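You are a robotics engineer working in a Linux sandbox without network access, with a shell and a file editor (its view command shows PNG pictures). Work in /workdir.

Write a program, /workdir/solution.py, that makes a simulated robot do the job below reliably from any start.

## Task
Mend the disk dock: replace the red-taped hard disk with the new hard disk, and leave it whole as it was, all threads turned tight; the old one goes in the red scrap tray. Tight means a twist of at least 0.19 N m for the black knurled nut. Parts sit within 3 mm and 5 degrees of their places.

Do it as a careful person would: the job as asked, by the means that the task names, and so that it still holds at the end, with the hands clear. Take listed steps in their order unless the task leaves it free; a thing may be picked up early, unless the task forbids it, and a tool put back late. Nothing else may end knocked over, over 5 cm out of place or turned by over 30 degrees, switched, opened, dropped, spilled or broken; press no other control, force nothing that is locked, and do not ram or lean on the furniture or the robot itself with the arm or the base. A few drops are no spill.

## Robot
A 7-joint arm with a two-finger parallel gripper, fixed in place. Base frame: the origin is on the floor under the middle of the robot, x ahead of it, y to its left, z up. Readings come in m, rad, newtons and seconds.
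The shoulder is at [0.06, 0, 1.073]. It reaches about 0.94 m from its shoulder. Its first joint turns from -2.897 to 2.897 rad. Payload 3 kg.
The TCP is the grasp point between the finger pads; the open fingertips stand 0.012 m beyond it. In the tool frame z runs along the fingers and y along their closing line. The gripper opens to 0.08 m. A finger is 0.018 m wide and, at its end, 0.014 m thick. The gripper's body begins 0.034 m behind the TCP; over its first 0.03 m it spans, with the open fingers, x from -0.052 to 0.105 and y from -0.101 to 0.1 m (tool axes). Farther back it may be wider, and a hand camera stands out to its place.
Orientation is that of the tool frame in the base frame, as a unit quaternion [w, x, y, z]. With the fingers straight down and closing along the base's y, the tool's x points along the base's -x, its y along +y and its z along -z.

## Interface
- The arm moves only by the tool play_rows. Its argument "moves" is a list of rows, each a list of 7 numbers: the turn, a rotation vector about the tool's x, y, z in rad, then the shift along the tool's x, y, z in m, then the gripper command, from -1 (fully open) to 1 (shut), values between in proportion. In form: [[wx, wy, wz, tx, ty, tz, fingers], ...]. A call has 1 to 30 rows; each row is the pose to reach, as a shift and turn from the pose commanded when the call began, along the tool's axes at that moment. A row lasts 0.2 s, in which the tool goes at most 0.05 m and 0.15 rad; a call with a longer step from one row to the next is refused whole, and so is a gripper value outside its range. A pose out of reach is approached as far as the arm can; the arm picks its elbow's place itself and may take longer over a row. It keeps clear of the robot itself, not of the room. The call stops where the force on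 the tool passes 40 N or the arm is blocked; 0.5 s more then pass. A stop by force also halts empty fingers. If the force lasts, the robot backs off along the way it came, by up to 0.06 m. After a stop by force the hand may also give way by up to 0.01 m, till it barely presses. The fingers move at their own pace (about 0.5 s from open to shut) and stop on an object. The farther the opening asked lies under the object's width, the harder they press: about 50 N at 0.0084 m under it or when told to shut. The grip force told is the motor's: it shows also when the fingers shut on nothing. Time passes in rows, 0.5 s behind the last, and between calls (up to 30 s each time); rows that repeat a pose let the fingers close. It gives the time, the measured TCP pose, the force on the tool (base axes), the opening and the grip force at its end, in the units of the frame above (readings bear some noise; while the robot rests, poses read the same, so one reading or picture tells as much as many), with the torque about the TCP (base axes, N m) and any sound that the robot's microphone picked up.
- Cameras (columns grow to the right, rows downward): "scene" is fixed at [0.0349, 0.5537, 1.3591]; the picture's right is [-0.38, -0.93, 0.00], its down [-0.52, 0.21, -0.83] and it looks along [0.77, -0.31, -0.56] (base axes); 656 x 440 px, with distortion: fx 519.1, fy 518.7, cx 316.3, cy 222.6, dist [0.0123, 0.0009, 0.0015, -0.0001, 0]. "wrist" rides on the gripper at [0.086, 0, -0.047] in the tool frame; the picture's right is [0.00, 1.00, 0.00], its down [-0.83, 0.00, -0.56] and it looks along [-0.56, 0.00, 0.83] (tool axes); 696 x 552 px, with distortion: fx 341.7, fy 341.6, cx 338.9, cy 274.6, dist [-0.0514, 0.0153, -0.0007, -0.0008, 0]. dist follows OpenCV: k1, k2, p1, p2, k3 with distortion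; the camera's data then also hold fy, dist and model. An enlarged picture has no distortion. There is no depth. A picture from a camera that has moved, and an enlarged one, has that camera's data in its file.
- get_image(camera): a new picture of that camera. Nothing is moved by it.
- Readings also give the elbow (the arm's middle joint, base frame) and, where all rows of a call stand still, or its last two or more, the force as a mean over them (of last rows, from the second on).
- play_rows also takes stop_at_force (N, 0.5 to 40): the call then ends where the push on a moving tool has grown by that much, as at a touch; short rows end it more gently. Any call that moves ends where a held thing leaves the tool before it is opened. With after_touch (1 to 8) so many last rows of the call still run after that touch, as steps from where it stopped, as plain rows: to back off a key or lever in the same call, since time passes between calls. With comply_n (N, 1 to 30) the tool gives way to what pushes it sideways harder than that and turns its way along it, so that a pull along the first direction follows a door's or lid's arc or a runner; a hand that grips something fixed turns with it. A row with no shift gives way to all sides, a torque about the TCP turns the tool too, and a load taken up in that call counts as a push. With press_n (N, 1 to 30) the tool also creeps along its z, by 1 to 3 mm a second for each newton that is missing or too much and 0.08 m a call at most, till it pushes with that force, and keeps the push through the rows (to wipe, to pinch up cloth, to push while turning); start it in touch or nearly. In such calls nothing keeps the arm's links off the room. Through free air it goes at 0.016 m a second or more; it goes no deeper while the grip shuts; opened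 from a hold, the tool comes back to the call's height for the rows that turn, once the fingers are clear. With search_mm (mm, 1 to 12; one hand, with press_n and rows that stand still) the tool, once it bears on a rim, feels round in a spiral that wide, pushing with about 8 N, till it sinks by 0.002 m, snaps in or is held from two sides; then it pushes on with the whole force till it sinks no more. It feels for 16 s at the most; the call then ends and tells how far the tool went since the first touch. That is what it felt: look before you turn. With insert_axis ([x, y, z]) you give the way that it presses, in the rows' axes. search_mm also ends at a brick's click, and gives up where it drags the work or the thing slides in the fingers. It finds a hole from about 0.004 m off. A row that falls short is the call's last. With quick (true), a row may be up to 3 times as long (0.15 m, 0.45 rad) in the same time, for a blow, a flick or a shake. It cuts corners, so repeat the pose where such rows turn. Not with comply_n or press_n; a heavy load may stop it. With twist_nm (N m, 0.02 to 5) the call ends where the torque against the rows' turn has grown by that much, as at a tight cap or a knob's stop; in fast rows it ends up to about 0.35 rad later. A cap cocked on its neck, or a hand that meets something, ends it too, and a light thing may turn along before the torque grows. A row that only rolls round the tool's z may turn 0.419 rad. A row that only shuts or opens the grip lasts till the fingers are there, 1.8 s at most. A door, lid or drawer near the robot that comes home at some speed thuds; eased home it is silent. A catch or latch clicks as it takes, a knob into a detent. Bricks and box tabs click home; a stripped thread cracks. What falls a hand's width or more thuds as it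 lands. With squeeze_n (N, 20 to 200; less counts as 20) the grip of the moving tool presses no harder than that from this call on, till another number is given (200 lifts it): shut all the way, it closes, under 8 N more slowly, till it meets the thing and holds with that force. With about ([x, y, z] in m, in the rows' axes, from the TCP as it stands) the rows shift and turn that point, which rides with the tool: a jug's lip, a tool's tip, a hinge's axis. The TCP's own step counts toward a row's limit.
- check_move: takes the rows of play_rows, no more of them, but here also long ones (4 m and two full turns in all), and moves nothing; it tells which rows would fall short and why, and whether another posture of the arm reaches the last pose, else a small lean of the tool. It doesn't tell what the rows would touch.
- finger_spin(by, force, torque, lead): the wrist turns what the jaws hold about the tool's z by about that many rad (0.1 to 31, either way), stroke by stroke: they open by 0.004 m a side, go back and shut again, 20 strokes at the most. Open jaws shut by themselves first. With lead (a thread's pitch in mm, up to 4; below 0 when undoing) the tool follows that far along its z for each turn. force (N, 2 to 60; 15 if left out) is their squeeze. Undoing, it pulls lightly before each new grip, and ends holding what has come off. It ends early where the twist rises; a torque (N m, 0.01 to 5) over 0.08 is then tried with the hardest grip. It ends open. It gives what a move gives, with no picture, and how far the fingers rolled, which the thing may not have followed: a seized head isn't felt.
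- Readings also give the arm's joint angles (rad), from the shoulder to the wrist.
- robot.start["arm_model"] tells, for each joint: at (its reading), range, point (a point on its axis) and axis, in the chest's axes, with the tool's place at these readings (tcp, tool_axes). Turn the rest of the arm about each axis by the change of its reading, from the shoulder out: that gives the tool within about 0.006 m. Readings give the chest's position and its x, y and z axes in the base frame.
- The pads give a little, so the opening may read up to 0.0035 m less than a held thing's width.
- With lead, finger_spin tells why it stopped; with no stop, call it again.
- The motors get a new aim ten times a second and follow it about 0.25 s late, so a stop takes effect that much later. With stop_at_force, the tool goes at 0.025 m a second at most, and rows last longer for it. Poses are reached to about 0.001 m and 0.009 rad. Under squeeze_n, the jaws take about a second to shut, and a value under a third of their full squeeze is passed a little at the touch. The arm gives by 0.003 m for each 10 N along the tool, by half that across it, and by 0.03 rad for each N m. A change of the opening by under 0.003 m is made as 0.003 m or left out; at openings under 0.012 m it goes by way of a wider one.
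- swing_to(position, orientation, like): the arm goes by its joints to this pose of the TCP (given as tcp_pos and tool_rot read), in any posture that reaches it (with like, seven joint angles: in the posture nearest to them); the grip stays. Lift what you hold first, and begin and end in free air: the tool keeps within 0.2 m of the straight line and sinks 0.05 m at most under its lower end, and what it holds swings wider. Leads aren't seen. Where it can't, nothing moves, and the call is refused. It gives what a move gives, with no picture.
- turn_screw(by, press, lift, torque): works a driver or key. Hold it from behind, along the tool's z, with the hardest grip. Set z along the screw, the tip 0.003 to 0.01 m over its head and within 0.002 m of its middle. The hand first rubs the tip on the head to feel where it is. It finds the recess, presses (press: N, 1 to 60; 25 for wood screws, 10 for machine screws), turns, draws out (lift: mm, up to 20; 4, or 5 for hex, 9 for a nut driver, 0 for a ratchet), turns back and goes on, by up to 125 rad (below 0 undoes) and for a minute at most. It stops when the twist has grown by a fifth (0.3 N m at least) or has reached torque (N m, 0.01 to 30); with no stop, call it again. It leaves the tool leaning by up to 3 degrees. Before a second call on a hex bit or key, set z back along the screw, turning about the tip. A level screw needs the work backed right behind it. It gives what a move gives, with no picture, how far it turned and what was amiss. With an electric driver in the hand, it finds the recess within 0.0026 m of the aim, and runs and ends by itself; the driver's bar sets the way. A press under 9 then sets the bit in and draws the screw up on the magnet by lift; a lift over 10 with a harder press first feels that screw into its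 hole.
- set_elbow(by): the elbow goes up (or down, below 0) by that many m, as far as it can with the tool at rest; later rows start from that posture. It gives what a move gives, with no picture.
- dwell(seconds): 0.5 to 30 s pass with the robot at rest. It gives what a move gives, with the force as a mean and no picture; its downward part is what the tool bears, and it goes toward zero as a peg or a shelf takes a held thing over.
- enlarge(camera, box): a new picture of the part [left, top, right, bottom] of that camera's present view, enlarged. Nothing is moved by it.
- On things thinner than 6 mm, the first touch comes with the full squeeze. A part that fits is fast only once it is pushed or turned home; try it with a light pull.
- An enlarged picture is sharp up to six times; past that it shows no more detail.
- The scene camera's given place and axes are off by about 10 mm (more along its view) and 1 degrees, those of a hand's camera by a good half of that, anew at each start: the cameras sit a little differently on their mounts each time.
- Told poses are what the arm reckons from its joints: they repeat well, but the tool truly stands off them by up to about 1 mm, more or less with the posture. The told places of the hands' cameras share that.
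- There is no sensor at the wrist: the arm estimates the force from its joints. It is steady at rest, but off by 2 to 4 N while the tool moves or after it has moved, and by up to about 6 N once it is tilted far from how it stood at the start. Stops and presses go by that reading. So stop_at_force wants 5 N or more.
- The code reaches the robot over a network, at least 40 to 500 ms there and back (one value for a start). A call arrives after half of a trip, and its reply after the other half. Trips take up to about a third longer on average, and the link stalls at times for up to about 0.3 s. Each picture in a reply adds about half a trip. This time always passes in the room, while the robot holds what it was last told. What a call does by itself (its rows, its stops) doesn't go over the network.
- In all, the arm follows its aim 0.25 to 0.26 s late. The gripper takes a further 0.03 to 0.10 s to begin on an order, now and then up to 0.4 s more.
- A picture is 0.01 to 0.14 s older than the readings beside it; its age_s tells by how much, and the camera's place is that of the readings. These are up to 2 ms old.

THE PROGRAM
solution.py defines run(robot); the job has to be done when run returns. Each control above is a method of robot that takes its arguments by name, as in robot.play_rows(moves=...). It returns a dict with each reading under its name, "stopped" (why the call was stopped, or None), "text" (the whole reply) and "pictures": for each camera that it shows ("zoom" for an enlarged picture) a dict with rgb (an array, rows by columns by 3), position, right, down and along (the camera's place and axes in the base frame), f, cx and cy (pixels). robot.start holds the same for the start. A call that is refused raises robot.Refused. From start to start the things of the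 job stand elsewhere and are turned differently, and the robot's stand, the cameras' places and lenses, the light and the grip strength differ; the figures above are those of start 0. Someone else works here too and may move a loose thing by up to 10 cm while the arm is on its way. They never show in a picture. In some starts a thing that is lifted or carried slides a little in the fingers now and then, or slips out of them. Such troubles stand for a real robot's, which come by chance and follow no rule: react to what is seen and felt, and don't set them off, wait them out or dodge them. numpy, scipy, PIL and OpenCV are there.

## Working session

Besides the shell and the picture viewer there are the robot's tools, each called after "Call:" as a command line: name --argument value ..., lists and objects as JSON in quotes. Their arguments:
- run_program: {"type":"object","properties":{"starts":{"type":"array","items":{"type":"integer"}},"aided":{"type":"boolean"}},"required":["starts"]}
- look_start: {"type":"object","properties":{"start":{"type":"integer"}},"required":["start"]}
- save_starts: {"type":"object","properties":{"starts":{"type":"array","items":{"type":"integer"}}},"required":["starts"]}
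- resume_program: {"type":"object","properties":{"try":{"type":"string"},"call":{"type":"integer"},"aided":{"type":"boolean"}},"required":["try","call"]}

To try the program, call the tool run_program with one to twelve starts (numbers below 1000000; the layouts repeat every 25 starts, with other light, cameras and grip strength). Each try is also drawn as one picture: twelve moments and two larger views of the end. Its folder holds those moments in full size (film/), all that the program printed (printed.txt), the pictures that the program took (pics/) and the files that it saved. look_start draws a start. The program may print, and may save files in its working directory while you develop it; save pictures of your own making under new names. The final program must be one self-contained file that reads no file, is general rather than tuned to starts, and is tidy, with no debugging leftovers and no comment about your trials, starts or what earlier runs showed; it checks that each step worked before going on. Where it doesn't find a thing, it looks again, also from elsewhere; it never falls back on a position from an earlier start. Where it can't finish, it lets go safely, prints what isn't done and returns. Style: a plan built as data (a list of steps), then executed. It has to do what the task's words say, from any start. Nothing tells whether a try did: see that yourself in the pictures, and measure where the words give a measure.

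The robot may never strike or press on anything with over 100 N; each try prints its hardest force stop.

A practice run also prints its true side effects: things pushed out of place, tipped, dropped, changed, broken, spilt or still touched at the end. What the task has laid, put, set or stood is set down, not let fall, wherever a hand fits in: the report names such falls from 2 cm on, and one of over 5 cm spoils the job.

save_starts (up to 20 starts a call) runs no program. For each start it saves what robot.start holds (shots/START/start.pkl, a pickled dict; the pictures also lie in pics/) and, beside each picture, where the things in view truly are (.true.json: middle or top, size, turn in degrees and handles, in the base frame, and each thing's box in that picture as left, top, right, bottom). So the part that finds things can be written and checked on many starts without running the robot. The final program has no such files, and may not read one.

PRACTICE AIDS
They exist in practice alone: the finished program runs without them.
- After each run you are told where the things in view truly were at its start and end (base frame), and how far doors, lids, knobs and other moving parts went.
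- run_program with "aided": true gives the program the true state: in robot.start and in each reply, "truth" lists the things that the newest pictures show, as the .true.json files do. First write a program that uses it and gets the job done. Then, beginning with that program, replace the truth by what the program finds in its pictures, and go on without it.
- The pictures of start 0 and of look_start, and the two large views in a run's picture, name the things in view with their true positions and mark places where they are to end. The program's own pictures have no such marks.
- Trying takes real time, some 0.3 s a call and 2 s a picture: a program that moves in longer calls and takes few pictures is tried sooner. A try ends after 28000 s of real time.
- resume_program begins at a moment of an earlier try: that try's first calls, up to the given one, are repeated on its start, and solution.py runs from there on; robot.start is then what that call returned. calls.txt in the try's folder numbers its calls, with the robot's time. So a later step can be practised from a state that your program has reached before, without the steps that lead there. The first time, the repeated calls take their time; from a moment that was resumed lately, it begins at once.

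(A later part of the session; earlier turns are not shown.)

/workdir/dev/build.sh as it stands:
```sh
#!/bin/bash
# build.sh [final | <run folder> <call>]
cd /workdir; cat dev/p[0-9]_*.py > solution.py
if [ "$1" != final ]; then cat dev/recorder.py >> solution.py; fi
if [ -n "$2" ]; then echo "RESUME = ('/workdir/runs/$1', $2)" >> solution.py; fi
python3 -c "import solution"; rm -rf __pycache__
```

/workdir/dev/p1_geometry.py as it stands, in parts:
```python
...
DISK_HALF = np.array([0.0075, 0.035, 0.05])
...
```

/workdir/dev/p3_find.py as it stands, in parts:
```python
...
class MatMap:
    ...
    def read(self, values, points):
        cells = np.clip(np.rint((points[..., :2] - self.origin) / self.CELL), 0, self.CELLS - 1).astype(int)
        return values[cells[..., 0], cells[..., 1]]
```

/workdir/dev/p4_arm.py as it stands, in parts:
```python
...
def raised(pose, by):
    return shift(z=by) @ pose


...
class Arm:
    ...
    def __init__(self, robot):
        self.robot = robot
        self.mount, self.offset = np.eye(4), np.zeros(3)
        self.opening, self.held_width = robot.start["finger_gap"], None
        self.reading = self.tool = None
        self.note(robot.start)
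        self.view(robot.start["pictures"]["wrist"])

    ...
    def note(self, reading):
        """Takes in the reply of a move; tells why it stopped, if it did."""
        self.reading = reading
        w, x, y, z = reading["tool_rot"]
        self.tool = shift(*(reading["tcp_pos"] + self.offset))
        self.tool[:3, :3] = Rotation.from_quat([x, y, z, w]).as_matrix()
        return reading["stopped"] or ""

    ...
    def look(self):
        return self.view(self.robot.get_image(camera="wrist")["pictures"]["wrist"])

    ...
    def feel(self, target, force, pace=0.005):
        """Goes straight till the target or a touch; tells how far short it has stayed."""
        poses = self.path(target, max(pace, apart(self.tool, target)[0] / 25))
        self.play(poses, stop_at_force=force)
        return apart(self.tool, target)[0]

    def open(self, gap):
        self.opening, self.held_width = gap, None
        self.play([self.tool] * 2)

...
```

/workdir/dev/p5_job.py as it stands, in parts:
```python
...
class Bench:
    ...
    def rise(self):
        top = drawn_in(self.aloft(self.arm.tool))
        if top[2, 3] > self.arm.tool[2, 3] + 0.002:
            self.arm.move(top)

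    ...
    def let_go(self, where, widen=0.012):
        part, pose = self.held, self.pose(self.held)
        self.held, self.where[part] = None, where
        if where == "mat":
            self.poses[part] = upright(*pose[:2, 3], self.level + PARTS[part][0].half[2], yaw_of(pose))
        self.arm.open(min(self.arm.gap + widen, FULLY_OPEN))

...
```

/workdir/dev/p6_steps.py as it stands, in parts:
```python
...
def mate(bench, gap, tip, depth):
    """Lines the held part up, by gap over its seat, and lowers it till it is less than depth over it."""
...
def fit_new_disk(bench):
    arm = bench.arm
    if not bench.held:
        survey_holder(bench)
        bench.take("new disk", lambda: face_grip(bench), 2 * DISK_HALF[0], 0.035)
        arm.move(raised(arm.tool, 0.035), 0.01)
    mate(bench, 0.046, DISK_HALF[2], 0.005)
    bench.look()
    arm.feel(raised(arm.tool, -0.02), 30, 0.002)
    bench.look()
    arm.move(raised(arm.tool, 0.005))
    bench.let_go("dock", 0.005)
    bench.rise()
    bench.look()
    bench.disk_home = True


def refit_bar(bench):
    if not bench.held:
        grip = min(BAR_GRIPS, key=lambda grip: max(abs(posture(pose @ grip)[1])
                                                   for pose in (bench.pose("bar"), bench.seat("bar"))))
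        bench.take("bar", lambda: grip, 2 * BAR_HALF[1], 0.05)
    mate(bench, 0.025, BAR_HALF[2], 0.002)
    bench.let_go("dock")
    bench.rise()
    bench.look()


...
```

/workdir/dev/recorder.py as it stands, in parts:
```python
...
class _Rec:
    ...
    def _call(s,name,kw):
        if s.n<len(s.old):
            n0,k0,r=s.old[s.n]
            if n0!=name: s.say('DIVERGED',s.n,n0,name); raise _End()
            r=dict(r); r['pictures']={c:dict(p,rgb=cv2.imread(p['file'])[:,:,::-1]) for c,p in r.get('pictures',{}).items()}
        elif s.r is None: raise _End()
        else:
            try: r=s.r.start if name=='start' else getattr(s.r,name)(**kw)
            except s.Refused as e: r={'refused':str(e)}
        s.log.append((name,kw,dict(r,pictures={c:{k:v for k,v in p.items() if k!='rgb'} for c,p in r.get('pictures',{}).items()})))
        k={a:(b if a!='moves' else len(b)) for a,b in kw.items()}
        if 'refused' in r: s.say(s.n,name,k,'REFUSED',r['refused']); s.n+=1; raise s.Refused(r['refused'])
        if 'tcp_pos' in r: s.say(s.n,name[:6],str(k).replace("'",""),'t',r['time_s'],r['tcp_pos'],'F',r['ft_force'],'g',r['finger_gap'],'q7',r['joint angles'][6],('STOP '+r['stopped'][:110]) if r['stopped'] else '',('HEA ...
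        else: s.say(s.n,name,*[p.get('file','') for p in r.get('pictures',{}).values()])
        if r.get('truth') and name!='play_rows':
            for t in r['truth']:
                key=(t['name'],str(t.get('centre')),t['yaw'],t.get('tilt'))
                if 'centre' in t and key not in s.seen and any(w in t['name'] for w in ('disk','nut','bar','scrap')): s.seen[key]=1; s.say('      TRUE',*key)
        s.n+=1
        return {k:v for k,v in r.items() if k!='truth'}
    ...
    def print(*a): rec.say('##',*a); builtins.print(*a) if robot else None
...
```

```bash
cd /workdir; cut -c1-190 runs/010_start0/log.txt | grep -v get_image | sed -n '20,400p' | sed 's/play_r {moves: /p/; s/STOP stopped in row/STOP/; s/: the force on the tool changed.*//'
```

```text
14 p1} t 23.9 [0.7646, 0.292, 0.9599] F [0.0, 1.9, -1.2] g 0.08 q7 -2.471   
16 p9} t 27.2 [0.7442, 0.2691, 0.9593] F [0.5, 2.3, 0.1] g 0.08 q7 -1.368   
   mount [ 0.7 -1.5  0.5] [  6.  -11.8  -1.3] [0.7388 0.2917 0.7390] y82.4 t0.0 0.87 [0.91, 0.92, 0.9, 0.9, 0.52, 0.52, 0.21, 0.92, 0.92, 0.96, 0.96, 0.09, 0.94, 0.94, 0.93, 0.93, 0.93, 0.93
   side -1
## unscrew the nut and set it aside
18 p6} t 31.0 [0.7316, 0.1289, 1.0642] F [-0.5, 1.0, -0.9] g 0.08 q7 -0.918   
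20 p14} t 35.0 [0.6209, 0.4008, 1.0615] F [0.0, 1.1, -1.5] g 0.08 q7 0.915   
   spot dock True [0.97] [0.7389 0.2918 0.7390] y-97.6 t0.0
   spot tray True [0.67, 0.67] [0.5783 0.4525 0.7390] y-46.5 t0.0
   spot holder True [0.88, 0.88] [0.8060 0.0881 0.7390] y105.5 t0.0
22 p2} t 38.2 [0.6206, 0.4011, 1.0614] F [-0.6, 1.6, -1.4] g 0.04 q7 0.911   
23 p7} t 40.4 [0.7373, 0.2911, 0.9163] F [-1.3, 1.9, 0.1] g 0.04 q7 0.489   
   spot dock True [0.86] [0.7390 0.2920 0.7390] y-97.6 t0.0
25 p1} t 41.8 [0.7379, 0.2917, 0.9043] F [0.2, 1.4, -0.7] g 0.04 q7 0.496   
   spot dock True [0.89] [0.7389 0.2917 0.7390] y-97.6 t0.0
27 p1} t 43.3 [0.7376, 0.2912, 0.9039] F [1.0, 1.3, -0.5] g 0.04 q7 0.492   
   spot dock True [0.9] [0.7388 0.2918 0.7390] y-97.6 t0.0
29 p1} t 44.8 [0.7371, 0.2907, 0.9049] F [1.5, 1.5, -0.9] g 0.04 q7 0.494   
   spot dock True [0.89] [0.7391 0.2919 0.7390] y-97.6 t0.0
31 p1} t 46.2 [0.7369, 0.2913, 0.904] F [-1.2, 1.8, -0.5] g 0.04 q7 0.483   
   spot dock True [0.86] [0.7391 0.2918 0.7390] y-97.6 t0.0
33 p5, stop_at_force: 8} t 48.4 [0.7372, 0.291, 0.8795] F [0.3, 0.8, 0.5] g 0.04 q7 0.496   
   spot dock True [0.76] [0.7393 0.2918 0.7390] y-97.6 t0.0
35 finger {by: -31, lead: -1.0, force: 25, torque: 1.0} t 114.9 [0.7375, 0.291, 0.8828] F [0.9, 1.7, 0.6] g 0.0385 q7 -3.375   -16.755
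      TRUE black knurled nut [0.737, 0.29, 0.878] 126.0 0
36 finger {by: -31, lead: -1.0, force: 25, torque: 1.0} t 189.5 [0.7373, 0.2909, 0.8856] F [-0.9, 1.6, -1.3] g 0.0375 q7 -3.389   -15.708
      TRUE hard disk [0.733, 0.263, 0.804] -98.0 0
      TRUE black knurled nut [0.737, 0.29, 0.881] -53.0 0
37 finger {by: -31, lead: -1.0, force: 25, torque: 1.0} t 220.9 [0.7374, 0.291, 0.8912] F [-1.5, 2.1, -0.9] g 0.0235 q7 -3.396 STOP it has come off its thread and is still held  -6.283
      TRUE black knurled nut [0.737, 0.291, 0.887] -53.0 0
38 p3, squeeze_n: 200} t 222.3 [0.7374, 0.291, 0.8911] F [-1.5, 2.0, -0.9] g 0.0232 q7 -3.396   
39 p1} t 223.2 [0.7375, 0.2908, 0.9183] F [-0.8, 0.4, -0.8] g 0.0232 q7 -3.405   
40 p20} t 228.1 [0.5308, 0.3706, 0.9185] F [-0.4, 0.6, -1.6] g 0.0232 q7 -0.574   
41 p10} t 230.9 [0.4267, 0.4118, 0.919] F [-0.6, 1.2, -0.4] g 0.0232 q7 0.902   
42 p4} t 232.5 [0.4269, 0.4106, 0.7838] F [-0.9, 2.0, 0.5] g 0.0232 q7 0.995   
      TRUE black knurled nut [0.427, 0.41, 0.776] 73.0 1
   hold nut 2 0.22 0.87 [-1.5 -0.   9.5] [ 0.05  -0.    -0.999]
44 p1} t 233.9 [0.4254, 0.4113, 0.7702] F [-0.3, 1.8, -0.2] g 0.0232 q7 0.951   
45 p3, stop_at_force: 6} t 235.3 [0.4273, 0.4101, 0.757] F [-0.2, 1.4, 0.5] g 0.0232 q7 0.948   
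46 p2} t 236.9 [0.4272, 0.4099, 0.756] F [0.2, 1.6, -0.5] g 0.0352 q7 0.949   
47 p3} t 238.3 [0.4268, 0.4095, 0.8363] F [-1.0, 0.6, -0.5] g 0.0352 q7 0.909   
      TRUE black knurled nut [0.426, 0.411, 0.749] 72.0 0
   spot nut True [0.95] [0.4277 0.4116 0.7480] y-179.8 t0.0
## lift off the bar and set it aside
49 p3} t 240.1 [0.427, 0.4091, 0.9166] F [-0.6, 1.2, -1.2] g 0.0352 q7 0.866   
50 p13} t 243.5 [0.7322, 0.1293, 1.0617] F [-0.7, 2.8, -0.9] g 0.0352 q7 -0.878   
52 p14} t 247.7 [0.6211, 0.4014, 1.0633] F [-0.2, 1.9, -1.3] g 0.0352 q7 0.953   
   spot dock True [0.94] [0.7387 0.2915 0.7390] y-97.6 t0.0
   spot tray True [0.8] [0.5772 0.4510 0.7390] y-44.8 t0.0
   spot holder True [0.88] [0.8059 0.0878 0.7390] y105.6 t0.0
   spot nut True [0.94] [0.4278 0.4104 0.7480] y-179.8 t0.0
54 p2} t 249.6 [0.6211, 0.4011, 1.0633] F [-0.1, 1.9, -0.7] g 0.0442 q7 0.951   
55 p15} t 253.5 [0.7364, 0.2908, 0.9154] F [0.7, 1.1, 0.7] g 0.0442 q7 -0.92   
   spot dock True [0.83] [0.7387 0.2918 0.7390] y-97.6 t0.0
57 p1} t 255.0 [0.7372, 0.2914, 0.8933] F [-0.1, 0.9, -0.5] g 0.0442 q7 -0.911   
   spot dock True [0.92] [0.7385 0.2917 0.7390] y-97.6 t0.0
59 p6, stop_at_force: 8} t 257.4 [0.7374, 0.2911, 0.8672] F [0.9, 2.3, -0.6] g 0.0442 q7 -0.908   
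60 p3, squeeze_n: 200} t 259.0 [0.7374, 0.2908, 0.8674] F [0.6, 2.4, -1.3] g 0.0278 q7 -0.902   
61 p6, stop_at_force: 12} t 260.9 [0.7372, 0.291, 0.8936] F [0.3, 0.5, -3.9] g 0.0278 q7 -0.906   
62 p1} t 262.7 [0.737, 0.2912, 0.9181] F [0.6, 1.3, -1.4] g 0.0278 q7 -0.909   
63 p8} t 265.1 [0.558, 0.2896, 0.9165] F [-0.2, 0.6, -2.1] g 0.0278 q7 -1.726   
64 p4} t 266.6 [0.5591, 0.2918, 0.7826] F [0.5, 0.8, -1.7] g 0.0278 q7 -1.581   
      TRUE blue hold-down bar [0.559, 0.291, 0.776] -40.0 0
   hold bar 1 1.0 1.0 [-1.  0.  8.] [ 0.002  0.004 -1.   ]
66 p1} t 268.0 [0.5578, 0.2899, 0.7655] F [0.7, 1.0, -2.7] g 0.0278 q7 -1.576   
67 p3, stop_at_force: 6} t 269.4 [0.5592, 0.29, 0.7528] F [0.0, -0.7, 0.9] g 0.0278 q7 -1.567   
68 p2} t 270.8 [0.558, 0.29, 0.7527] F [-1.3, 0.0, 2.0] g 0.0395 q7 -1.566   
69 p3} t 272.2 [0.5585, 0.2903, 0.8313] F [-0.4, -0.1, -0.5] g 0.0398 q7 -1.635   
      TRUE blue hold-down bar [0.559, 0.29, 0.746] -40.0 0
   spot bar True [0.76] [0.5602 0.2905 0.7450] y-40.0 t0.0
## lay the red-taped disk in the scrap tray
71 p3} t 274.0 [0.5582, 0.29, 0.9163] F [0.5, 1.2, -0.3] g 0.0398 q7 -1.728   
72 p2} t 275.3 [0.5583, 0.2904, 0.9162] F [0.6, 1.3, 0.0] g 0.0798 q7 -1.728   
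73 p8} t 277.7 [0.7419, 0.3185, 0.9145] F [-0.8, 1.2, -0.9] g 0.0798 q7 -0.887   
   spot dock True [0.74] [0.7390 0.2919 0.7390] y-97.5 t0.0
75 p2} t 279.4 [0.7406, 0.318, 0.8763] F [-0.7, 1.3, -0.9] g 0.0798 q7 -0.876   
   spot dock True [0.83] [0.7392 0.2918 0.7390] y-97.5 t0.0
77 p1} t 280.8 [0.7411, 0.3191, 0.8762] F [0.5, 1.8, -1.3] g 0.0798 q7 -0.881   
   spot dock True [0.85] [0.7386 0.2918 0.7390] y-97.6 t0.0
79 p1} t 282.2 [0.741, 0.3183, 0.8759] F [-0.6, 2.5, -0.1] g 0.0798 q7 -0.869   
   spot dock True [0.85] [0.7389 0.2918 0.7390] y-97.7 t0.0
81 p7, stop_at_force: 8} t 284.9 [0.7407, 0.3193, 0.8458] F [-2.2, 1.0, 0.1] g 0.0798 q7 -0.873   
82 p3, squeeze_n: 200} t 286.4 [0.7408, 0.3192, 0.8461] F [-1.3, 1.9, -0.3] g 0.07 q7 -0.878   
83 p11, stop_at_force: 35} t 289.4 [0.7409, 0.3182, 0.8963] F [-0.2, 2.3, -3.2] g 0.07 q7 -0.887  HEARD pop 
84 p3} t 290.8 [0.7406, 0.3188, 0.9956] F [-0.1, 1.8, -4.0] g 0.07 q7 -0.904   
85 p6} t 292.9 [0.5921, 0.2797, 0.9977] F [-0.8, 0.6, -2.4] g 0.07 q7 -0.175   
      TRUE red-taped hard disk [0.592, 0.279, 0.956] -139.0 0
   hold old disk 1 0.97 0.97 [ 0.6 -0.2 42.1] [-0.011  0.004 -1.   ]
   spot tray True [0.5, 0.56, 0.56] [0.5766 0.4529 0.7390] y-45.0 t0.0
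87 p1} t 294.5 [0.5925, 0.2798, 1.0143] F [-0.9, 0.2, -2.9] g 0.07 q7 -0.182   
88 p18} t 298.9 [0.5618, 0.4641, 0.9862] F [0.2, 2.0, -2.2] g 0.07 q7 -0.983   
89 p4} t 300.4 [0.5627, 0.4644, 0.8499] F [1.3, 3.0, -3.6] g 0.07 q7 -0.836   
      TRUE red-taped hard disk [0.585, 0.442, 0.822] -45.0 49
   hold old disk 1 1.0 1.0 [ 0.4 -0.2 41.7] [ 0.013  0.004 -1.   ]
91 p8, stop_at_force: 8} t 303.3 [0.5631, 0.4638, 0.8131] F [0.8, 2.3, -2.1] g 0.07 q7 -0.799   
92 p10, squeeze_n: 20, stop_at_force: 20} t 306.2 [0.5456, 0.4817, 0.7687] F [1.3, 1.6, 0.7] g 0.07 q7 -0.757   
93 p2} t 307.6 [0.5449, 0.4815, 0.7684] F [0.8, 1.9, -1.2] g 0.08 q7 -0.756   
94 p2} t 308.8 [0.5345, 0.4919, 0.801] F [0.2, 1.5, -1.0] g 0.08 q7 -0.775   
95 p4} t 310.3 [0.5353, 0.4918, 0.9195] F [0.4, 1.7, -0.3] g 0.08 q7 -0.887   
96 p1} t 311.3 [0.5352, 0.4917, 0.9359] F [0.7, 1.9, 0.5] g 0.08 q7 -0.904   
97 p18} t 315.7 [0.5347, 0.4149, 0.9328] F [-0.5, 0.1, -1.4] g 0.08 q7 0.134   
98 p1} t 316.7 [0.5346, 0.4145, 0.9163] F [-1.0, 0.8, -0.4] g 0.08 q7 0.15   
      TRUE red-taped hard disk [0.574, 0.454, 0.751] 76.0 90
## push the new disk home in the free slot
100 p13} t 320.5 [0.7681, 0.0337, 0.9169] F [0.0, 2.7, -1.0] g 0.08 q7 -0.927   
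102 p12} t 324.1 [0.7463, 0.114, 0.9178] F [0.4, 2.9, 0.2] g 0.08 q7 0.71   
   side -1
104 p2} t 328.0 [0.7463, 0.114, 0.9176] F [0.4, 2.4, 0.0] g 0.032 q7 0.707   
105 p7} t 330.2 [0.7834, 0.0813, 0.9161] F [-0.3, 1.4, -1.2] g 0.032 q7 -0.099   
   spot holder True [0.92] [0.8054 0.0882 0.7390] y-74.8 t0.0
107 p2} t 331.9 [0.7837, 0.0821, 0.8702] F [-0.3, 2.5, -0.4] g 0.032 q7 -0.093   
   spot holder True [0.7] [0.8058 0.0886 0.7390] y-74.7 t0.0
109 p8, stop_at_force: 8} t 334.8 [0.7835, 0.0821, 0.8349] F [-0.5, 0.5, 0.6] g 0.032 q7 -0.089   
110 p3, squeeze_n: 200} t 336.3 [0.7834, 0.0822, 0.8353] F [-1.3, 0.9, -0.1] g 0.015 q7 -0.093   
111 p4} t 337.9 [0.7832, 0.0818, 0.8697] F [-1.1, 2.1, -3.1] g 0.015 q7 -0.096   
112 p4} t 339.5 [0.7835, 0.0823, 0.9939] F [-0.3, 0.1, -3.1] g 0.015 q7 -0.108   
113 p8} t 341.9 [0.7201, 0.3213, 0.995] F [-1.1, -1.0, -2.6] g 0.015 q7 0.627   
      TRUE hard disk [0.741, 0.319, 0.956] -98.0 0
   hold new disk 1 1.0 1.0 [-21.2  -0.   40. ] [ 0.003  0.002 -1.   ]
   spot dock True [0.97] [0.7393 0.2918 0.7390] y-97.6 t0.0
115 p4} t 343.9 [0.7198, 0.3202, 0.8893] F [-2.1, 1.1, -2.9] g 0.015 q7 0.641   
      TRUE hard disk [0.741, 0.317, 0.85] -98.0 0
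   hold new disk 1 0.96 0.96 [-21.4   0.   40.1] [ 0.003  0.002 -1.   ]
   spot dock True [0.86] [0.7390 0.2918 0.7390] y-97.6 t0.0
117 p1} t 345.4 [0.7206, 0.3217, 0.8884] F [-1.0, 0.0, -2.6] g 0.015 q7 0.63   
      TRUE hard disk [0.741, 0.319, 0.849] -98.0 0
   hold new disk 1 0.93 0.93 [-21.3   0.   40.1] [ 0.004  0.001 -1.   ]
   spot dock True [0.87] [0.7392 0.2915 0.7390] y-97.6 t0.0
119 p1} t 346.8 [0.7195, 0.3207, 0.8891] F [0.6, 1.3, -2.0] g 0.015 q7 0.632   
      TRUE hard disk [0.741, 0.318, 0.85] -98.0 0
   hold new disk 1 0.96 0.96 [-21.4   0.1  40.2] [ 0.003  0.001 -1.   ]
   spot dock True [0.89] [0.7391 0.2920 0.7390] y-97.6 t0.0
121 p1} t 348.3 [0.7203, 0.3218, 0.8895] F [-1.2, 1.0, -2.9] g 0.015 q7 0.637   
      TRUE hard disk [0.741, 0.319, 0.85] -98.0 0
   hold new disk 1 1.0 1.0 [-21.4   0.1  40.2] [ 0.002  0.001 -1.   ]
   spot dock True [0.88] [0.7391 0.2918 0.7390] y-97.6 t0.0
123 p1} t 349.7 [0.72, 0.3208, 0.8889] F [-0.7, 0.2, -3.3] g 0.015 q7 0.644   
   hold new disk 1 0.96 0.96 [-21.4   0.1  40.2] [ 0.002  0.001 -1.   ]
   spot dock True [0.87] [0.7391 0.2918 0.7390] y-97.6 t0.0
125 p1} t 351.1 [0.7204, 0.322, 0.8891] F [-1.8, 1.0, -2.1] g 0.015 q7 0.646   
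   hold new disk 1 0.94 0.94 [-21.4   0.1  40.2] [ 0.002  0.001 -1.   ]
   spot dock True [0.88] [0.7391 0.2917 0.7390] y-97.6 t0.0
127 p10, stop_at_force: 10} t 354.4 [0.7197, 0.3214, 0.8444] F [-0.5, 2.3, -0.7] g 0.015 q7 0.641   
      TRUE hard disk [0.741, 0.318, 0.805] -98.0 0
   hold new disk 1 1.0 1.0 [-21.9  -0.1  39.8] [ 0.013  0.003 -1.   ]
129 p11, stop_at_force: 30} t 357.9 [0.72, 0.3215, 0.8432] F [-1.4, 1.9, -0.6] g 0.015 q7 0.641 STOP 11
      TRUE hard disk [0.741, 0.318, 0.804] -98.0 0
   hold new disk 1 1.0 1.0 [-21.5  -0.1  39.9] [ 0.006  0.002 -1.   ]
131 p1} t 359.3 [0.72, 0.3215, 0.8432] F [5.0, 3.9, -10.4] g 0.015 q7 0.641   
132 p1} t 360.4 [0.7195, 0.3212, 0.8527] F [-0.4, 0.8, -2.5] g 0.015 q7 0.637  HEARD pop 
133 p1} t 361.4 [0.7195, 0.3215, 0.8477] F [-0.8, -1.0, -2.9] g 0.015 q7 0.634   
134 p2} t 362.6 [0.7197, 0.3218, 0.8481] F [-0.2, 0.9, 0.0] g 0.02 q7 0.634   
135 p2} t 363.8 [0.7193, 0.3217, 0.9155] F [-0.3, 1.7, -1.8] g 0.02 q7 0.628   
      TRUE disk dock [0.737, 0.29, 0.807] -97.0 0
      TRUE hard disk [0.745, 0.356, 0.804] -97.0 0
      TRUE hard disk [0.74, 0.318, 0.805] -97.0 0
      TRUE hard disk [0.733, 0.263, 0.804] -97.0 0
      TRUE hard disk [0.728, 0.225, 0.804] -97.0 0
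## put the bar back on its pins
137 p2} t 365.6 [0.7195, 0.3218, 0.9154] F [-0.3, 1.7, -1.4] g 0.044 q7 0.628   
138 p19} t 370.2 [0.5584, 0.2899, 0.9155] F [1.7, 1.2, -0.6] g 0.044 q7 -1.709   
   spot bar True [1.0] [0.5612 0.2906 0.7450] y-39.9 t0.0
140 p4} t 372.2 [0.56, 0.2903, 0.8028] F [0.5, 1.1, -1.1] g 0.044 q7 -1.578   
   spot bar True [0.77] [0.5601 0.2906 0.7450] y-40.1 t0.0
142 p1} t 373.6 [0.5586, 0.2889, 0.8031] F [1.1, 1.9, -1.6] g 0.044 q7 -1.588   
   spot bar True [0.81] [0.5601 0.2909 0.7450] y-40.0 t0.0
144 p1} t 375.0 [0.5588, 0.2903, 0.8031] F [0.8, 2.0, -1.2] g 0.044 q7 -1.585   
   spot bar True [0.8] [0.5599 0.2908 0.7450] y-40.0 t0.0
146 p11, stop_at_force: 8} t 378.4 [0.5589, 0.2897, 0.7526] F [-1.1, 2.3, -1.3] g 0.044 q7 -1.531   
147 p3, squeeze_n: 200} t 380.0 [0.558, 0.29, 0.7527] F [-0.8, 2.1, -1.0] g 0.0278 q7 -1.529   
148 p5} t 381.9 [0.5588, 0.2899, 0.9177] F [0.0, 1.9, -1.9] g 0.0278 q7 -1.707   
149 p8} t 384.4 [0.6889, 0.2977, 0.9169] F [0.5, 1.1, -3.5] g 0.0278 q7 -0.84   
      TRUE blue hold-down bar [0.689, 0.298, 0.907] -98.0 0
   hold bar 2 0.02 1.0 [-1.   0.  11.1] [-0.001  0.001 -1.   ]
   spot dock True [0.73] [0.7382 0.2918 0.7390] y-97.1 t0.0
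151 p1} t 385.9 [0.6887, 0.2977, 0.9211] F [-0.3, 0.7, -4.0] g 0.0278 q7 -0.838   
152 p2} t 387.0 [0.7371, 0.29, 0.9204] F [0.3, 1.2, -2.9] g 0.0278 q7 -0.902   
153 p1} t 388.0 [0.736, 0.2905, 0.8955] F [-0.1, 0.8, -2.7] g 0.0278 q7 -0.897   
      TRUE blue hold-down bar [0.736, 0.29, 0.885] -97.0 0
   hold bar 1 0.92 0.92 [-1.   0.  11.2] [-0.002  0.001 -1.   ]
   spot dock True [0.83] [0.7383 0.2919 0.7390] y-97.1 t0.0
155 p1} t 389.5 [0.737, 0.2897, 0.8955] F [-0.2, 1.3, -3.5] g 0.0278 q7 -0.899   
      TRUE blue hold-down bar [0.737, 0.29, 0.886] -97.0 0
   hold bar 1 1.0 1.0 [-1.   0.  11.2] [-0.002  0.001 -1.   ]
   spot dock True [0.77] [0.7383 0.2919 0.7390] y-97.2 t0.0
157 p6, stop_at_force: 10} t 391.9 [0.737, 0.2898, 0.8712] F [-0.4, 1.9, -1.0] g 0.0278 q7 -0.885   
158 p2} t 393.1 [0.7369, 0.2898, 0.87] F [0.0, 1.5, -0.9] g 0.0398 q7 -0.885   
159 p2} t 394.3 [0.7362, 0.2893, 0.9158] F [0.4, 2.1, 0.4] g 0.0398 q7 -0.895   
## screw the nut on tight
161 p2} t 395.9 [0.7363, 0.2895, 0.9158] F [0.4, 2.1, 0.5] g 0.0398 q7 -0.895   
162 p11} t 398.8 [0.426, 0.4094, 0.916] F [0.3, 1.1, -0.4] g 0.0398 q7 0.908   
   spot nut True [0.97] [0.4277 0.4117 0.7480] y-179.8 t0.0
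164 p4} t 400.9 [0.426, 0.4108, 0.7827] F [-0.5, -0.5, -1.5] g 0.0398 q7 1.004   
   spot nut True [0.81] [0.4285 0.4116 0.7480] y-179.8 t0.0
166 p1} t 402.5 [0.4272, 0.4107, 0.783] F [0.2, 1.4, -1.2] g 0.0398 q7 0.998   
   spot nut True [0.75] [0.4283 0.4116 0.7480] y-179.8 t0.0
168 p1} t 403.9 [0.4268, 0.4109, 0.7831] F [0.5, 0.8, 0.9] g 0.0398 q7 1.002   
   spot nut True [0.79] [0.4281 0.4116 0.7480] y-179.8 t0.0
170 p7, stop_at_force: 8} t 406.5 [0.4262, 0.4106, 0.7526] F [-0.3, 0.3, 0.7] g 0.0398 q7 1.018   
171 p3, squeeze_n: 200} t 408.1 [0.4262, 0.4106, 0.7527] F [0.6, 0.3, -1.4] g 0.0243 q7 1.018   
172 p5} t 409.9 [0.4263, 0.4106, 0.9178] F [0.3, 1.6, -1.8] g 0.0243 q7 0.906   
173 p10} t 412.7 [0.7368, 0.2905, 0.9161] F [0.4, 1.9, -0.3] g 0.0243 q7 0.586   
      TRUE black knurled nut [0.736, 0.29, 0.912] 66.0 1
   hold nut 1 0.89 0.89 [-0.5 -0.1  4.7] [-0.017 -0.003 -1.   ]
   spot dock True [0.6, 0.6, 0.6] [0.7387 0.2917 0.7390] y-97.3 t0.0
175 p1} t 414.5 [0.7379, 0.2917, 0.8922] F [0.3, 0.6, -1.8] g 0.0243 q7 0.593   
      TRUE black knurled nut [0.737, 0.291, 0.888] 66.0 1
   hold nut 1 0.78 0.78 [-0.4 -0.   4.7] [-0.017 -0.001 -1.   ]
   spot dock True [0.64] [0.7385 0.2918 0.7390] y-97.2 t0.0
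177 p1} t 416.0 [0.7359, 0.2907, 0.8909] F [-0.2, 2.1, -1.0] g 0.0243 q7 0.583   
      TRUE black knurled nut [0.737, 0.29, 0.887] 67.0 1
   hold nut 5 0.67 0.67 [-0.4 -0.1  4.7] [-0.016 -0.    -1.   ]
   spot dock True [0.63] [0.7389 0.2916 0.7390] y-97.2 t0.0
179 p13, stop_at_force: 6} t 418.9 [0.7368, 0.2906, 0.8852] F [-0.6, 1.0, -0.6] g 0.0243 q7 0.583 STOP 8
      TRUE blue hold-down bar [0.737, 0.29, 0.861] -97.0 0
      TRUE black knurled nut [0.737, 0.29, 0.882] 67.0 0
   hold nut 1 0.77 0.77 [-0.6  0.   4.8] [-0.013  0.    -1.   ]
181 finger {by: 25, lead: 1.0, torque: 0.32} t 481.4 [0.7364, 0.2913, 0.8822] F [1.5, 0.1, -0.4] g 0.038 q7 1.845   17.104
      TRUE disk dock [0.736, 0.29, 0.807] -97.0 0
      TRUE black knurled nut [0.736, 0.29, 0.879] 167.0 0
182 finger {by: 25, lead: 1.0, torque: 0.32} t 542.4 [0.7366, 0.2898, 0.8799] F [0.2, 0.8, -0.4] g 0.0377 q7 1.855   12.566
      TRUE black knurled nut [0.737, 0.29, 0.877] 129.0 0
183 finger {by: 25, lead: 1.0, torque: 0.32} t 606.3 [0.737, 0.2913, 0.8799] F [-0.1, 2.1, -1.3] g 0.0385 q7 -0.768 STOP the twist at the wrist rose to the torque asked for HEARD snap 6.789
      TRUE blue hold-down bar [0.737, 0.291, 0.861] -97.0 0
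      TRUE hard disk [0.74, 0.318, 0.804] -98.0 0
      TRUE black knurled nut [0.737, 0.29, 0.876] 57.0 0
184 p2} t 607.5 [0.737, 0.2913, 0.8799] F [-0.1, 2.1, -1.3] g 0.0385 q7 -0.768   
185 p2} t 608.7 [0.7362, 0.291, 0.9156] F [0.0, 1.9, 0.1] g 0.0385 q7 -0.775   
cpu 11.402410120999999
```

View /workdir/runs/010_start0/film.png

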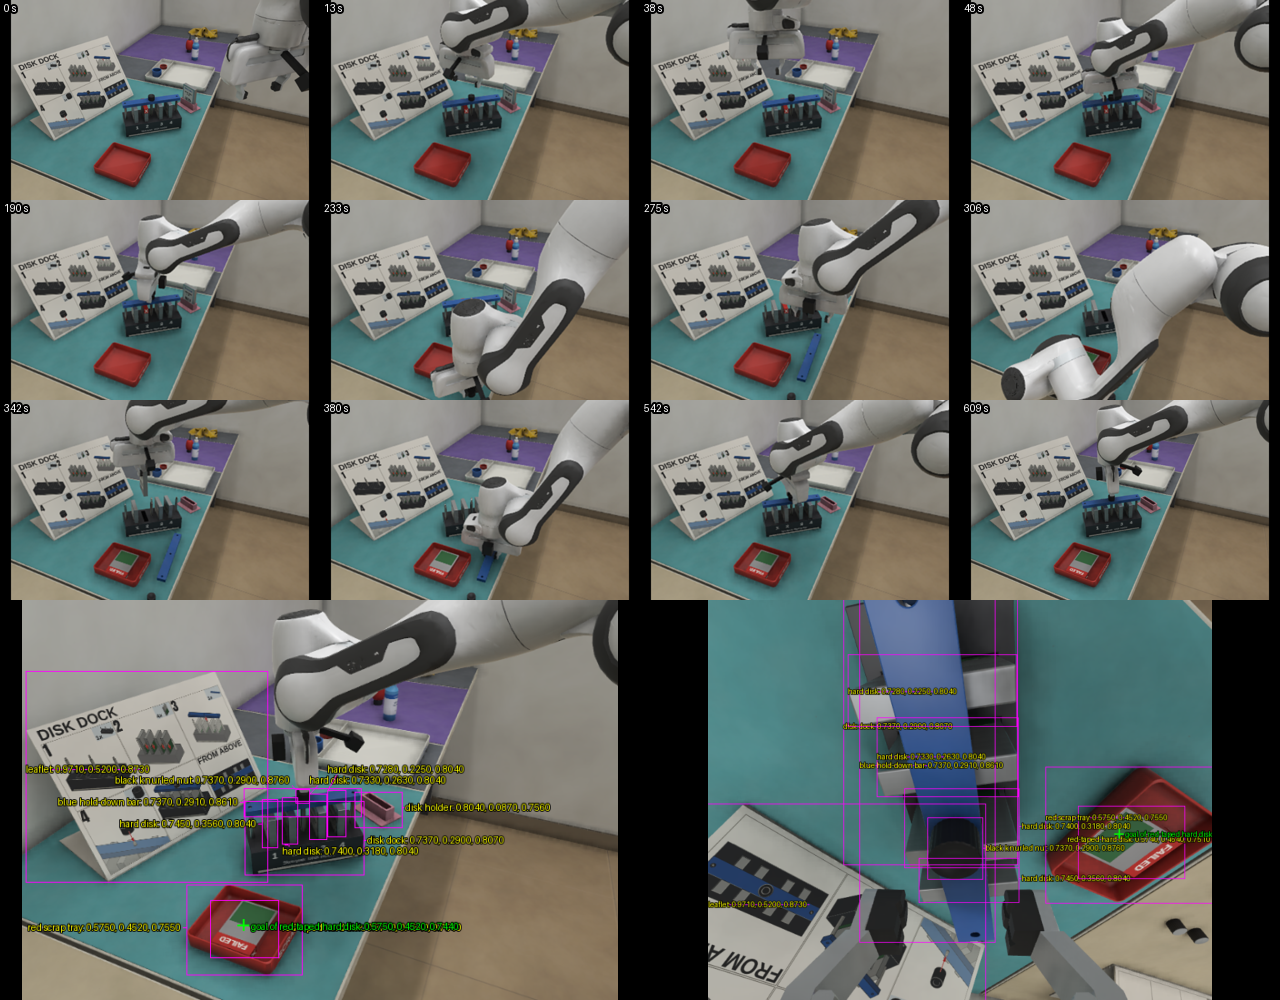

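```bash
cd /workdir && python3 - <<'E'
import pickle
r=pickle.load(open('runs/010_start0/rec.pkl','rb'))
for i in (127,129,131,179,181,182,183): print(i,r[i][2]['text'][:900],'\n',[k for k in r[i][2]],'\n')
E
tail -30 runs/010_start0/calls.txt | cut -c1-150; cat runs/010_start0/printed.txt
```

```text
127 time_s: 354.4
tcp_pos: [0.7197, 0.3214, 0.8444]
tool_rot: [-0.001, 0.068, 0.998, 0.001]
ft_force: [-0.5, 2.3, -0.7]
wrist_torque: [-0.21, -0.1, 0.16]
finger_gap: 0.015
grasp_force: 50.2
joint angles: [0.372, 0.85, 0.11, 1.381, -0.099, 0.916, 0.641]
elbow: [0.328, 0.114, 1.22]
joints allow a turn about the tool's z of: [1.745, -4.712]
chest position: [-0.0001, -0.0001, 1.0731]
chest axes: [[1.0, 0.0, 0.0], [0.0, 1.0, 0.0], [0.0, 0.0, 1.0]] 
 ['stopped', 'text', 'time_s', 'tcp_pos', 'tool_rot', 'ft_force', 'wrist_torque', 'finger_gap', 'grasp_force', 'joint angles', 'elbow', "joints allow a turn about the tool's z of", 'chest position', 'chest axes', 'truth', 'pictures'] 

129 time_s: 357.9
tcp_pos: [0.72, 0.3215, 0.8432]
tool_rot: [0.001, 0.067, 0.998, 0.001]
ft_force: [-1.4, 1.9, -0.6]
wrist_torque: [-0.22, -0.17, 0.11]
finger_gap: 0.015
grasp_force: 50.2
joint angles: [0.374, 0.852, 0.106, 1.382, -0.101, 0.911, 0.641]
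elbow: [0.3281, 0.1148, 1.2201]
joints allow a turn about the tool's z of: [1.745, -4.538]
chest position: [-0.0001, -0.0001, 1.0731]
chest axes: [[1.0, 0.0, 0.0], [0.0, 1.0, 0.0], [0.0, 0.0, 1.0]]
heard: snap
stopped in row 11: the force on the tool changed by as much as was asked; the commanded pose now lies on the row's line, as far along as the tool got 
 ['stopped', 'text', 'time_s', 'tcp_pos', 'tool_rot', 'ft_force', 'wrist_torque', 'finger_gap', 'grasp_force', 'joint angles', 'elbow', "joints allow a turn about the tool's z of", 'chest position', 'chest axes', 'heard', 'stopped in row 11', 'truth', 'pictures'] 

131 time_s: 359.3
tcp_pos: [0.72, 0.3215, 0.8432]
tool_rot: [0.001, 0.067, 0.998, 0.001]
ft_force: [5.0, 3.9, -10.4]
wrist_torque: [-0.16, -0.25, 0.16]
finger_gap: 0.015
grasp_force: 50.2
joint angles: [0.374, 0.85, 0.106, 1.384, -0.101, 0.911, 0.641]
elbow: [0.3277, 0.114, 1.2202]
joints allow a turn about the tool's z of: [1.745, -4.538]
chest position: [0.0003, -0.0, 1.0731]
chest axes: [[1.0, 0.0, -0.0004], [0.0, 1.0, -0.0001], [0.0004, 0.0001, 1.0]] 
 ['stopped', 'text', 'time_s', 'tcp_pos', 'tool_rot', 'ft_force', 'wrist_torque', 'finger_gap', 'grasp_force', 'joint angles', 'elbow', "joints allow a turn about the tool's z of", 'chest position', 'chest axes', 'truth', 'pictures'] 

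179 time_s: 418.9
tcp_pos: [0.7368, 0.2906, 0.8852]
tool_rot: [-0.001, 0.062, 0.998, 0.002]
ft_force: [-0.6, 1.0, -0.6]
wrist_torque: [-0.25, -0.12, 0.01]
finger_gap: 0.0243
grasp_force: 49.8
joint angles: [0.309, 0.798, 0.131, 1.361, -0.108, 0.988, 0.583]
elbow: [0.327, 0.0961, 1.235]
joints allow a turn about the tool's z of: [1.745, -4.538]
chest position: [-0.0001, -0.0001, 1.0731]
chest axes: [[1.0, 0.0, 0.0], [0.0, 1.0, 0.0], [0.0, 0.0, 1.0]]
stopped in row 8: the force on the tool changed by as much as was asked; the commanded pose now lies on the row's line, as far along as the tool got 
 ['stopped', 'text', 'time_s', 'tcp_pos', 'tool_rot', 'ft_force', 'wrist_torque', 'finger_gap', 'grasp_force', 'joint angles', 'elbow', "joints allow a turn about the tool's z of", 'chest position', 'chest axes', 'stopped in row 8', 'truth', 'pictures'] 

181 time_s: 481.4
tcp_pos: [0.7364, 0.2913, 0.8822]
tool_rot: [0.003, 0.692, 0.722, 0.003]
ft_force: [1.5, 0.1, -0.4]
mean force: [1.64, 0.11, -0.49]
wrist_torque: [-0.02, -0.02, 0.02]
finger_gap: 0.038
grasp_force: 0.1
joint angles: [0.564, 0.805, -0.211, 1.374, 0.178, 0.974, 1.845]
elbow: [0.309, 0.137, 1.2341]
chest position: [-0.0001, -0.0001, 1.0731]
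chest axes: [[1.0, 0.0, 0.0], [0.0, 1.0, 0.0], [0.0, 0.0, 1.0]]
fingers rolled: 17.104
strokes: 6 
 ['stopped', 'text', 'time_s', 'tcp_pos', 'tool_rot', 'ft_force', 'mean force', 'wrist_torque', 'finger_gap', 'grasp_force', 'joint angles', 'elbow', 'chest position', 'chest axes', 'fingers rolled', 'strokes', 'truth', 'pictures'] 

182 time_s: 542.4
tcp_pos: [0.7366, 0.2898, 0.8799]
tool_rot: [0.006, 0.698, 0.716, 0.001]
ft_force: [0.2, 0.8, -0.4]
mean force: [0.13, 0.69, -0.6]
wrist_torque: [-0.18, 0.01, -0.16]
finger_gap: 0.0377
grasp_force: 0.1
joint angles: [0.578, 0.81, -0.23, 1.374, 0.19, 0.974, 1.855]
elbow: [0.309, 0.139, 1.2333]
chest position: [-0.0001, -0.0001, 1.0731]
chest axes: [[1.0, 0.0, 0.0], [0.0, 1.0, 0.0], [0.0, 0.0, 1.0]]
fingers rolled: 12.566
strokes: 7 
 ['stopped', 'text', 'time_s', 'tcp_pos', 'tool_rot', 'ft_force', 'mean force', 'wrist_torque', 'finger_gap', 'grasp_force', 'joint angles', 'elbow', 'chest position', 'chest axes', 'fingers rolled', 'strokes', 'truth', 'pictures'] 

183 time_s: 606.3
tcp_pos: [0.737, 0.2913, 0.8799]
tool_rot: [-0.002, -0.604, 0.797, -0.003]
ft_force: [-0.1, 2.1, -1.3]
mean force: [-0.1, 2.19, -1.32]
wrist_torque: [-0.11, -0.16, -0.05]
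finger_gap: 0.0385
grasp_force: 0.1
joint angles: [0.215, 0.824, 0.264, 1.356, -0.239, 0.995, -0.768]
elbow: [0.335, 0.082, 1.23]
chest position: [-0.0001, -0.0001, 1.0731]
chest axes: [[1.0, 0.0, 0.0], [0.0, 1.0, 0.0], [0.0, 0.0, 1.0]]
heard: snap
fingers rolled: 6.789
strokes: 8
stopped: the twist at the wrist rose to the torque asked for 
 ['stopped', 'text', 'time_s', 'tcp_pos', 'tool_rot', 'ft_force', 'mean force', 'wrist_torque', 'finger_gap', 'grasp_force', 'joint angles', 'elbow', 'chest position', 'chest axes', 'heard', 'fingers rolled', 'strokes', 'truth', 'pictures'] 

157 391.9 s play_rows
158 393.1 s play_rows
159 394.3 s play_rows
160 394.5 s get_image
161 395.9 s play_rows
162 398.8 s play_rows
163 399.1 s get_image
164 400.9 s play_rows
165 401.2 s get_image
166 402.5 s play_rows
167 402.8 s get_image
168 403.9 s play_rows
169 404.2 s get_image
170 406.5 s play_rows
171 408.1 s play_rows
172 409.9 s play_rows
173 412.7 s play_rows
174 412.9 s get_image
175 414.5 s play_rows
176 414.8 s get_image
177 416.0 s play_rows
178 416.3 s get_image
179 418.9 s play_rows
180 419.2 s get_image
181 481.4 s finger_spin
182 542.4 s finger_spin
183 606.3 s finger_spin
184 607.5 s play_rows
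185 608.7 s play_rows
186 608.9 s get_image
find the dock and its red-taped disk
unscrew the nut and set it aside
lift off the bar and set it aside
lay the red-taped disk in the scrap tray
push the new disk home in the free slot
put the bar back on its pins
screw the nut on tight
```

```bash
cd /workdir && python3 - <<'E'
s=open('dev/p4_arm.py').read()
if 'self.sounds' not in s:
    s=s.replace("        self.reading = self.tool = None\n","        self.reading = self.tool = None\n        self.sounds = \"\"\n")
    s=s.replace("        self.reading = reading\n","        self.reading = reading\n        self.sounds += str(reading.get(\"heard\", \"\"))\n")
open('dev/p4_arm.py','w').write(s)
s=open('dev/p6_steps.py').read()
a=s.index("    mate(bench, 0.046"); b=s.index("def refit_bar")
s=s[:a]+'''    arm.sounds = ""
    mate(bench, 0.046, DISK_HALF[2], 0.005)
    for force in (20, 30, 36):
        if "snap" not in arm.sounds:
            arm.feel(raised(arm.tool, -0.02), force, 0.002)
    bench.disk_home = "snap" in arm.sounds
    bench.let_go("dock", 0.005)
    bench.rise()
    bench.look()


'''+s[b:]
open('dev/p6_steps.py','w').write(s)
s=open('dev/recorder.py').read()
s=s.replace("('STOP '+r['stopped'][:110])","('STOP '+r['stopped'].replace('stopped in row ','').split('the force on the tool changed')[0][:110])")
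open('dev/recorder.py','w').write(s)
E
cat > dev/lg <<'E'
#!/bin/bash
# lg run [n last lines]
grep -v '^[0-9]* get_image' /workdir/runs/$1*/log.txt | sed 's/play_r {moves: /p/; s/stop_at_force/sf/' | cut -c1-${3:-170} | tail -n ${2:-30}
E
chmod +x dev/lg; dev/build.sh
```

```text
(no output)
```

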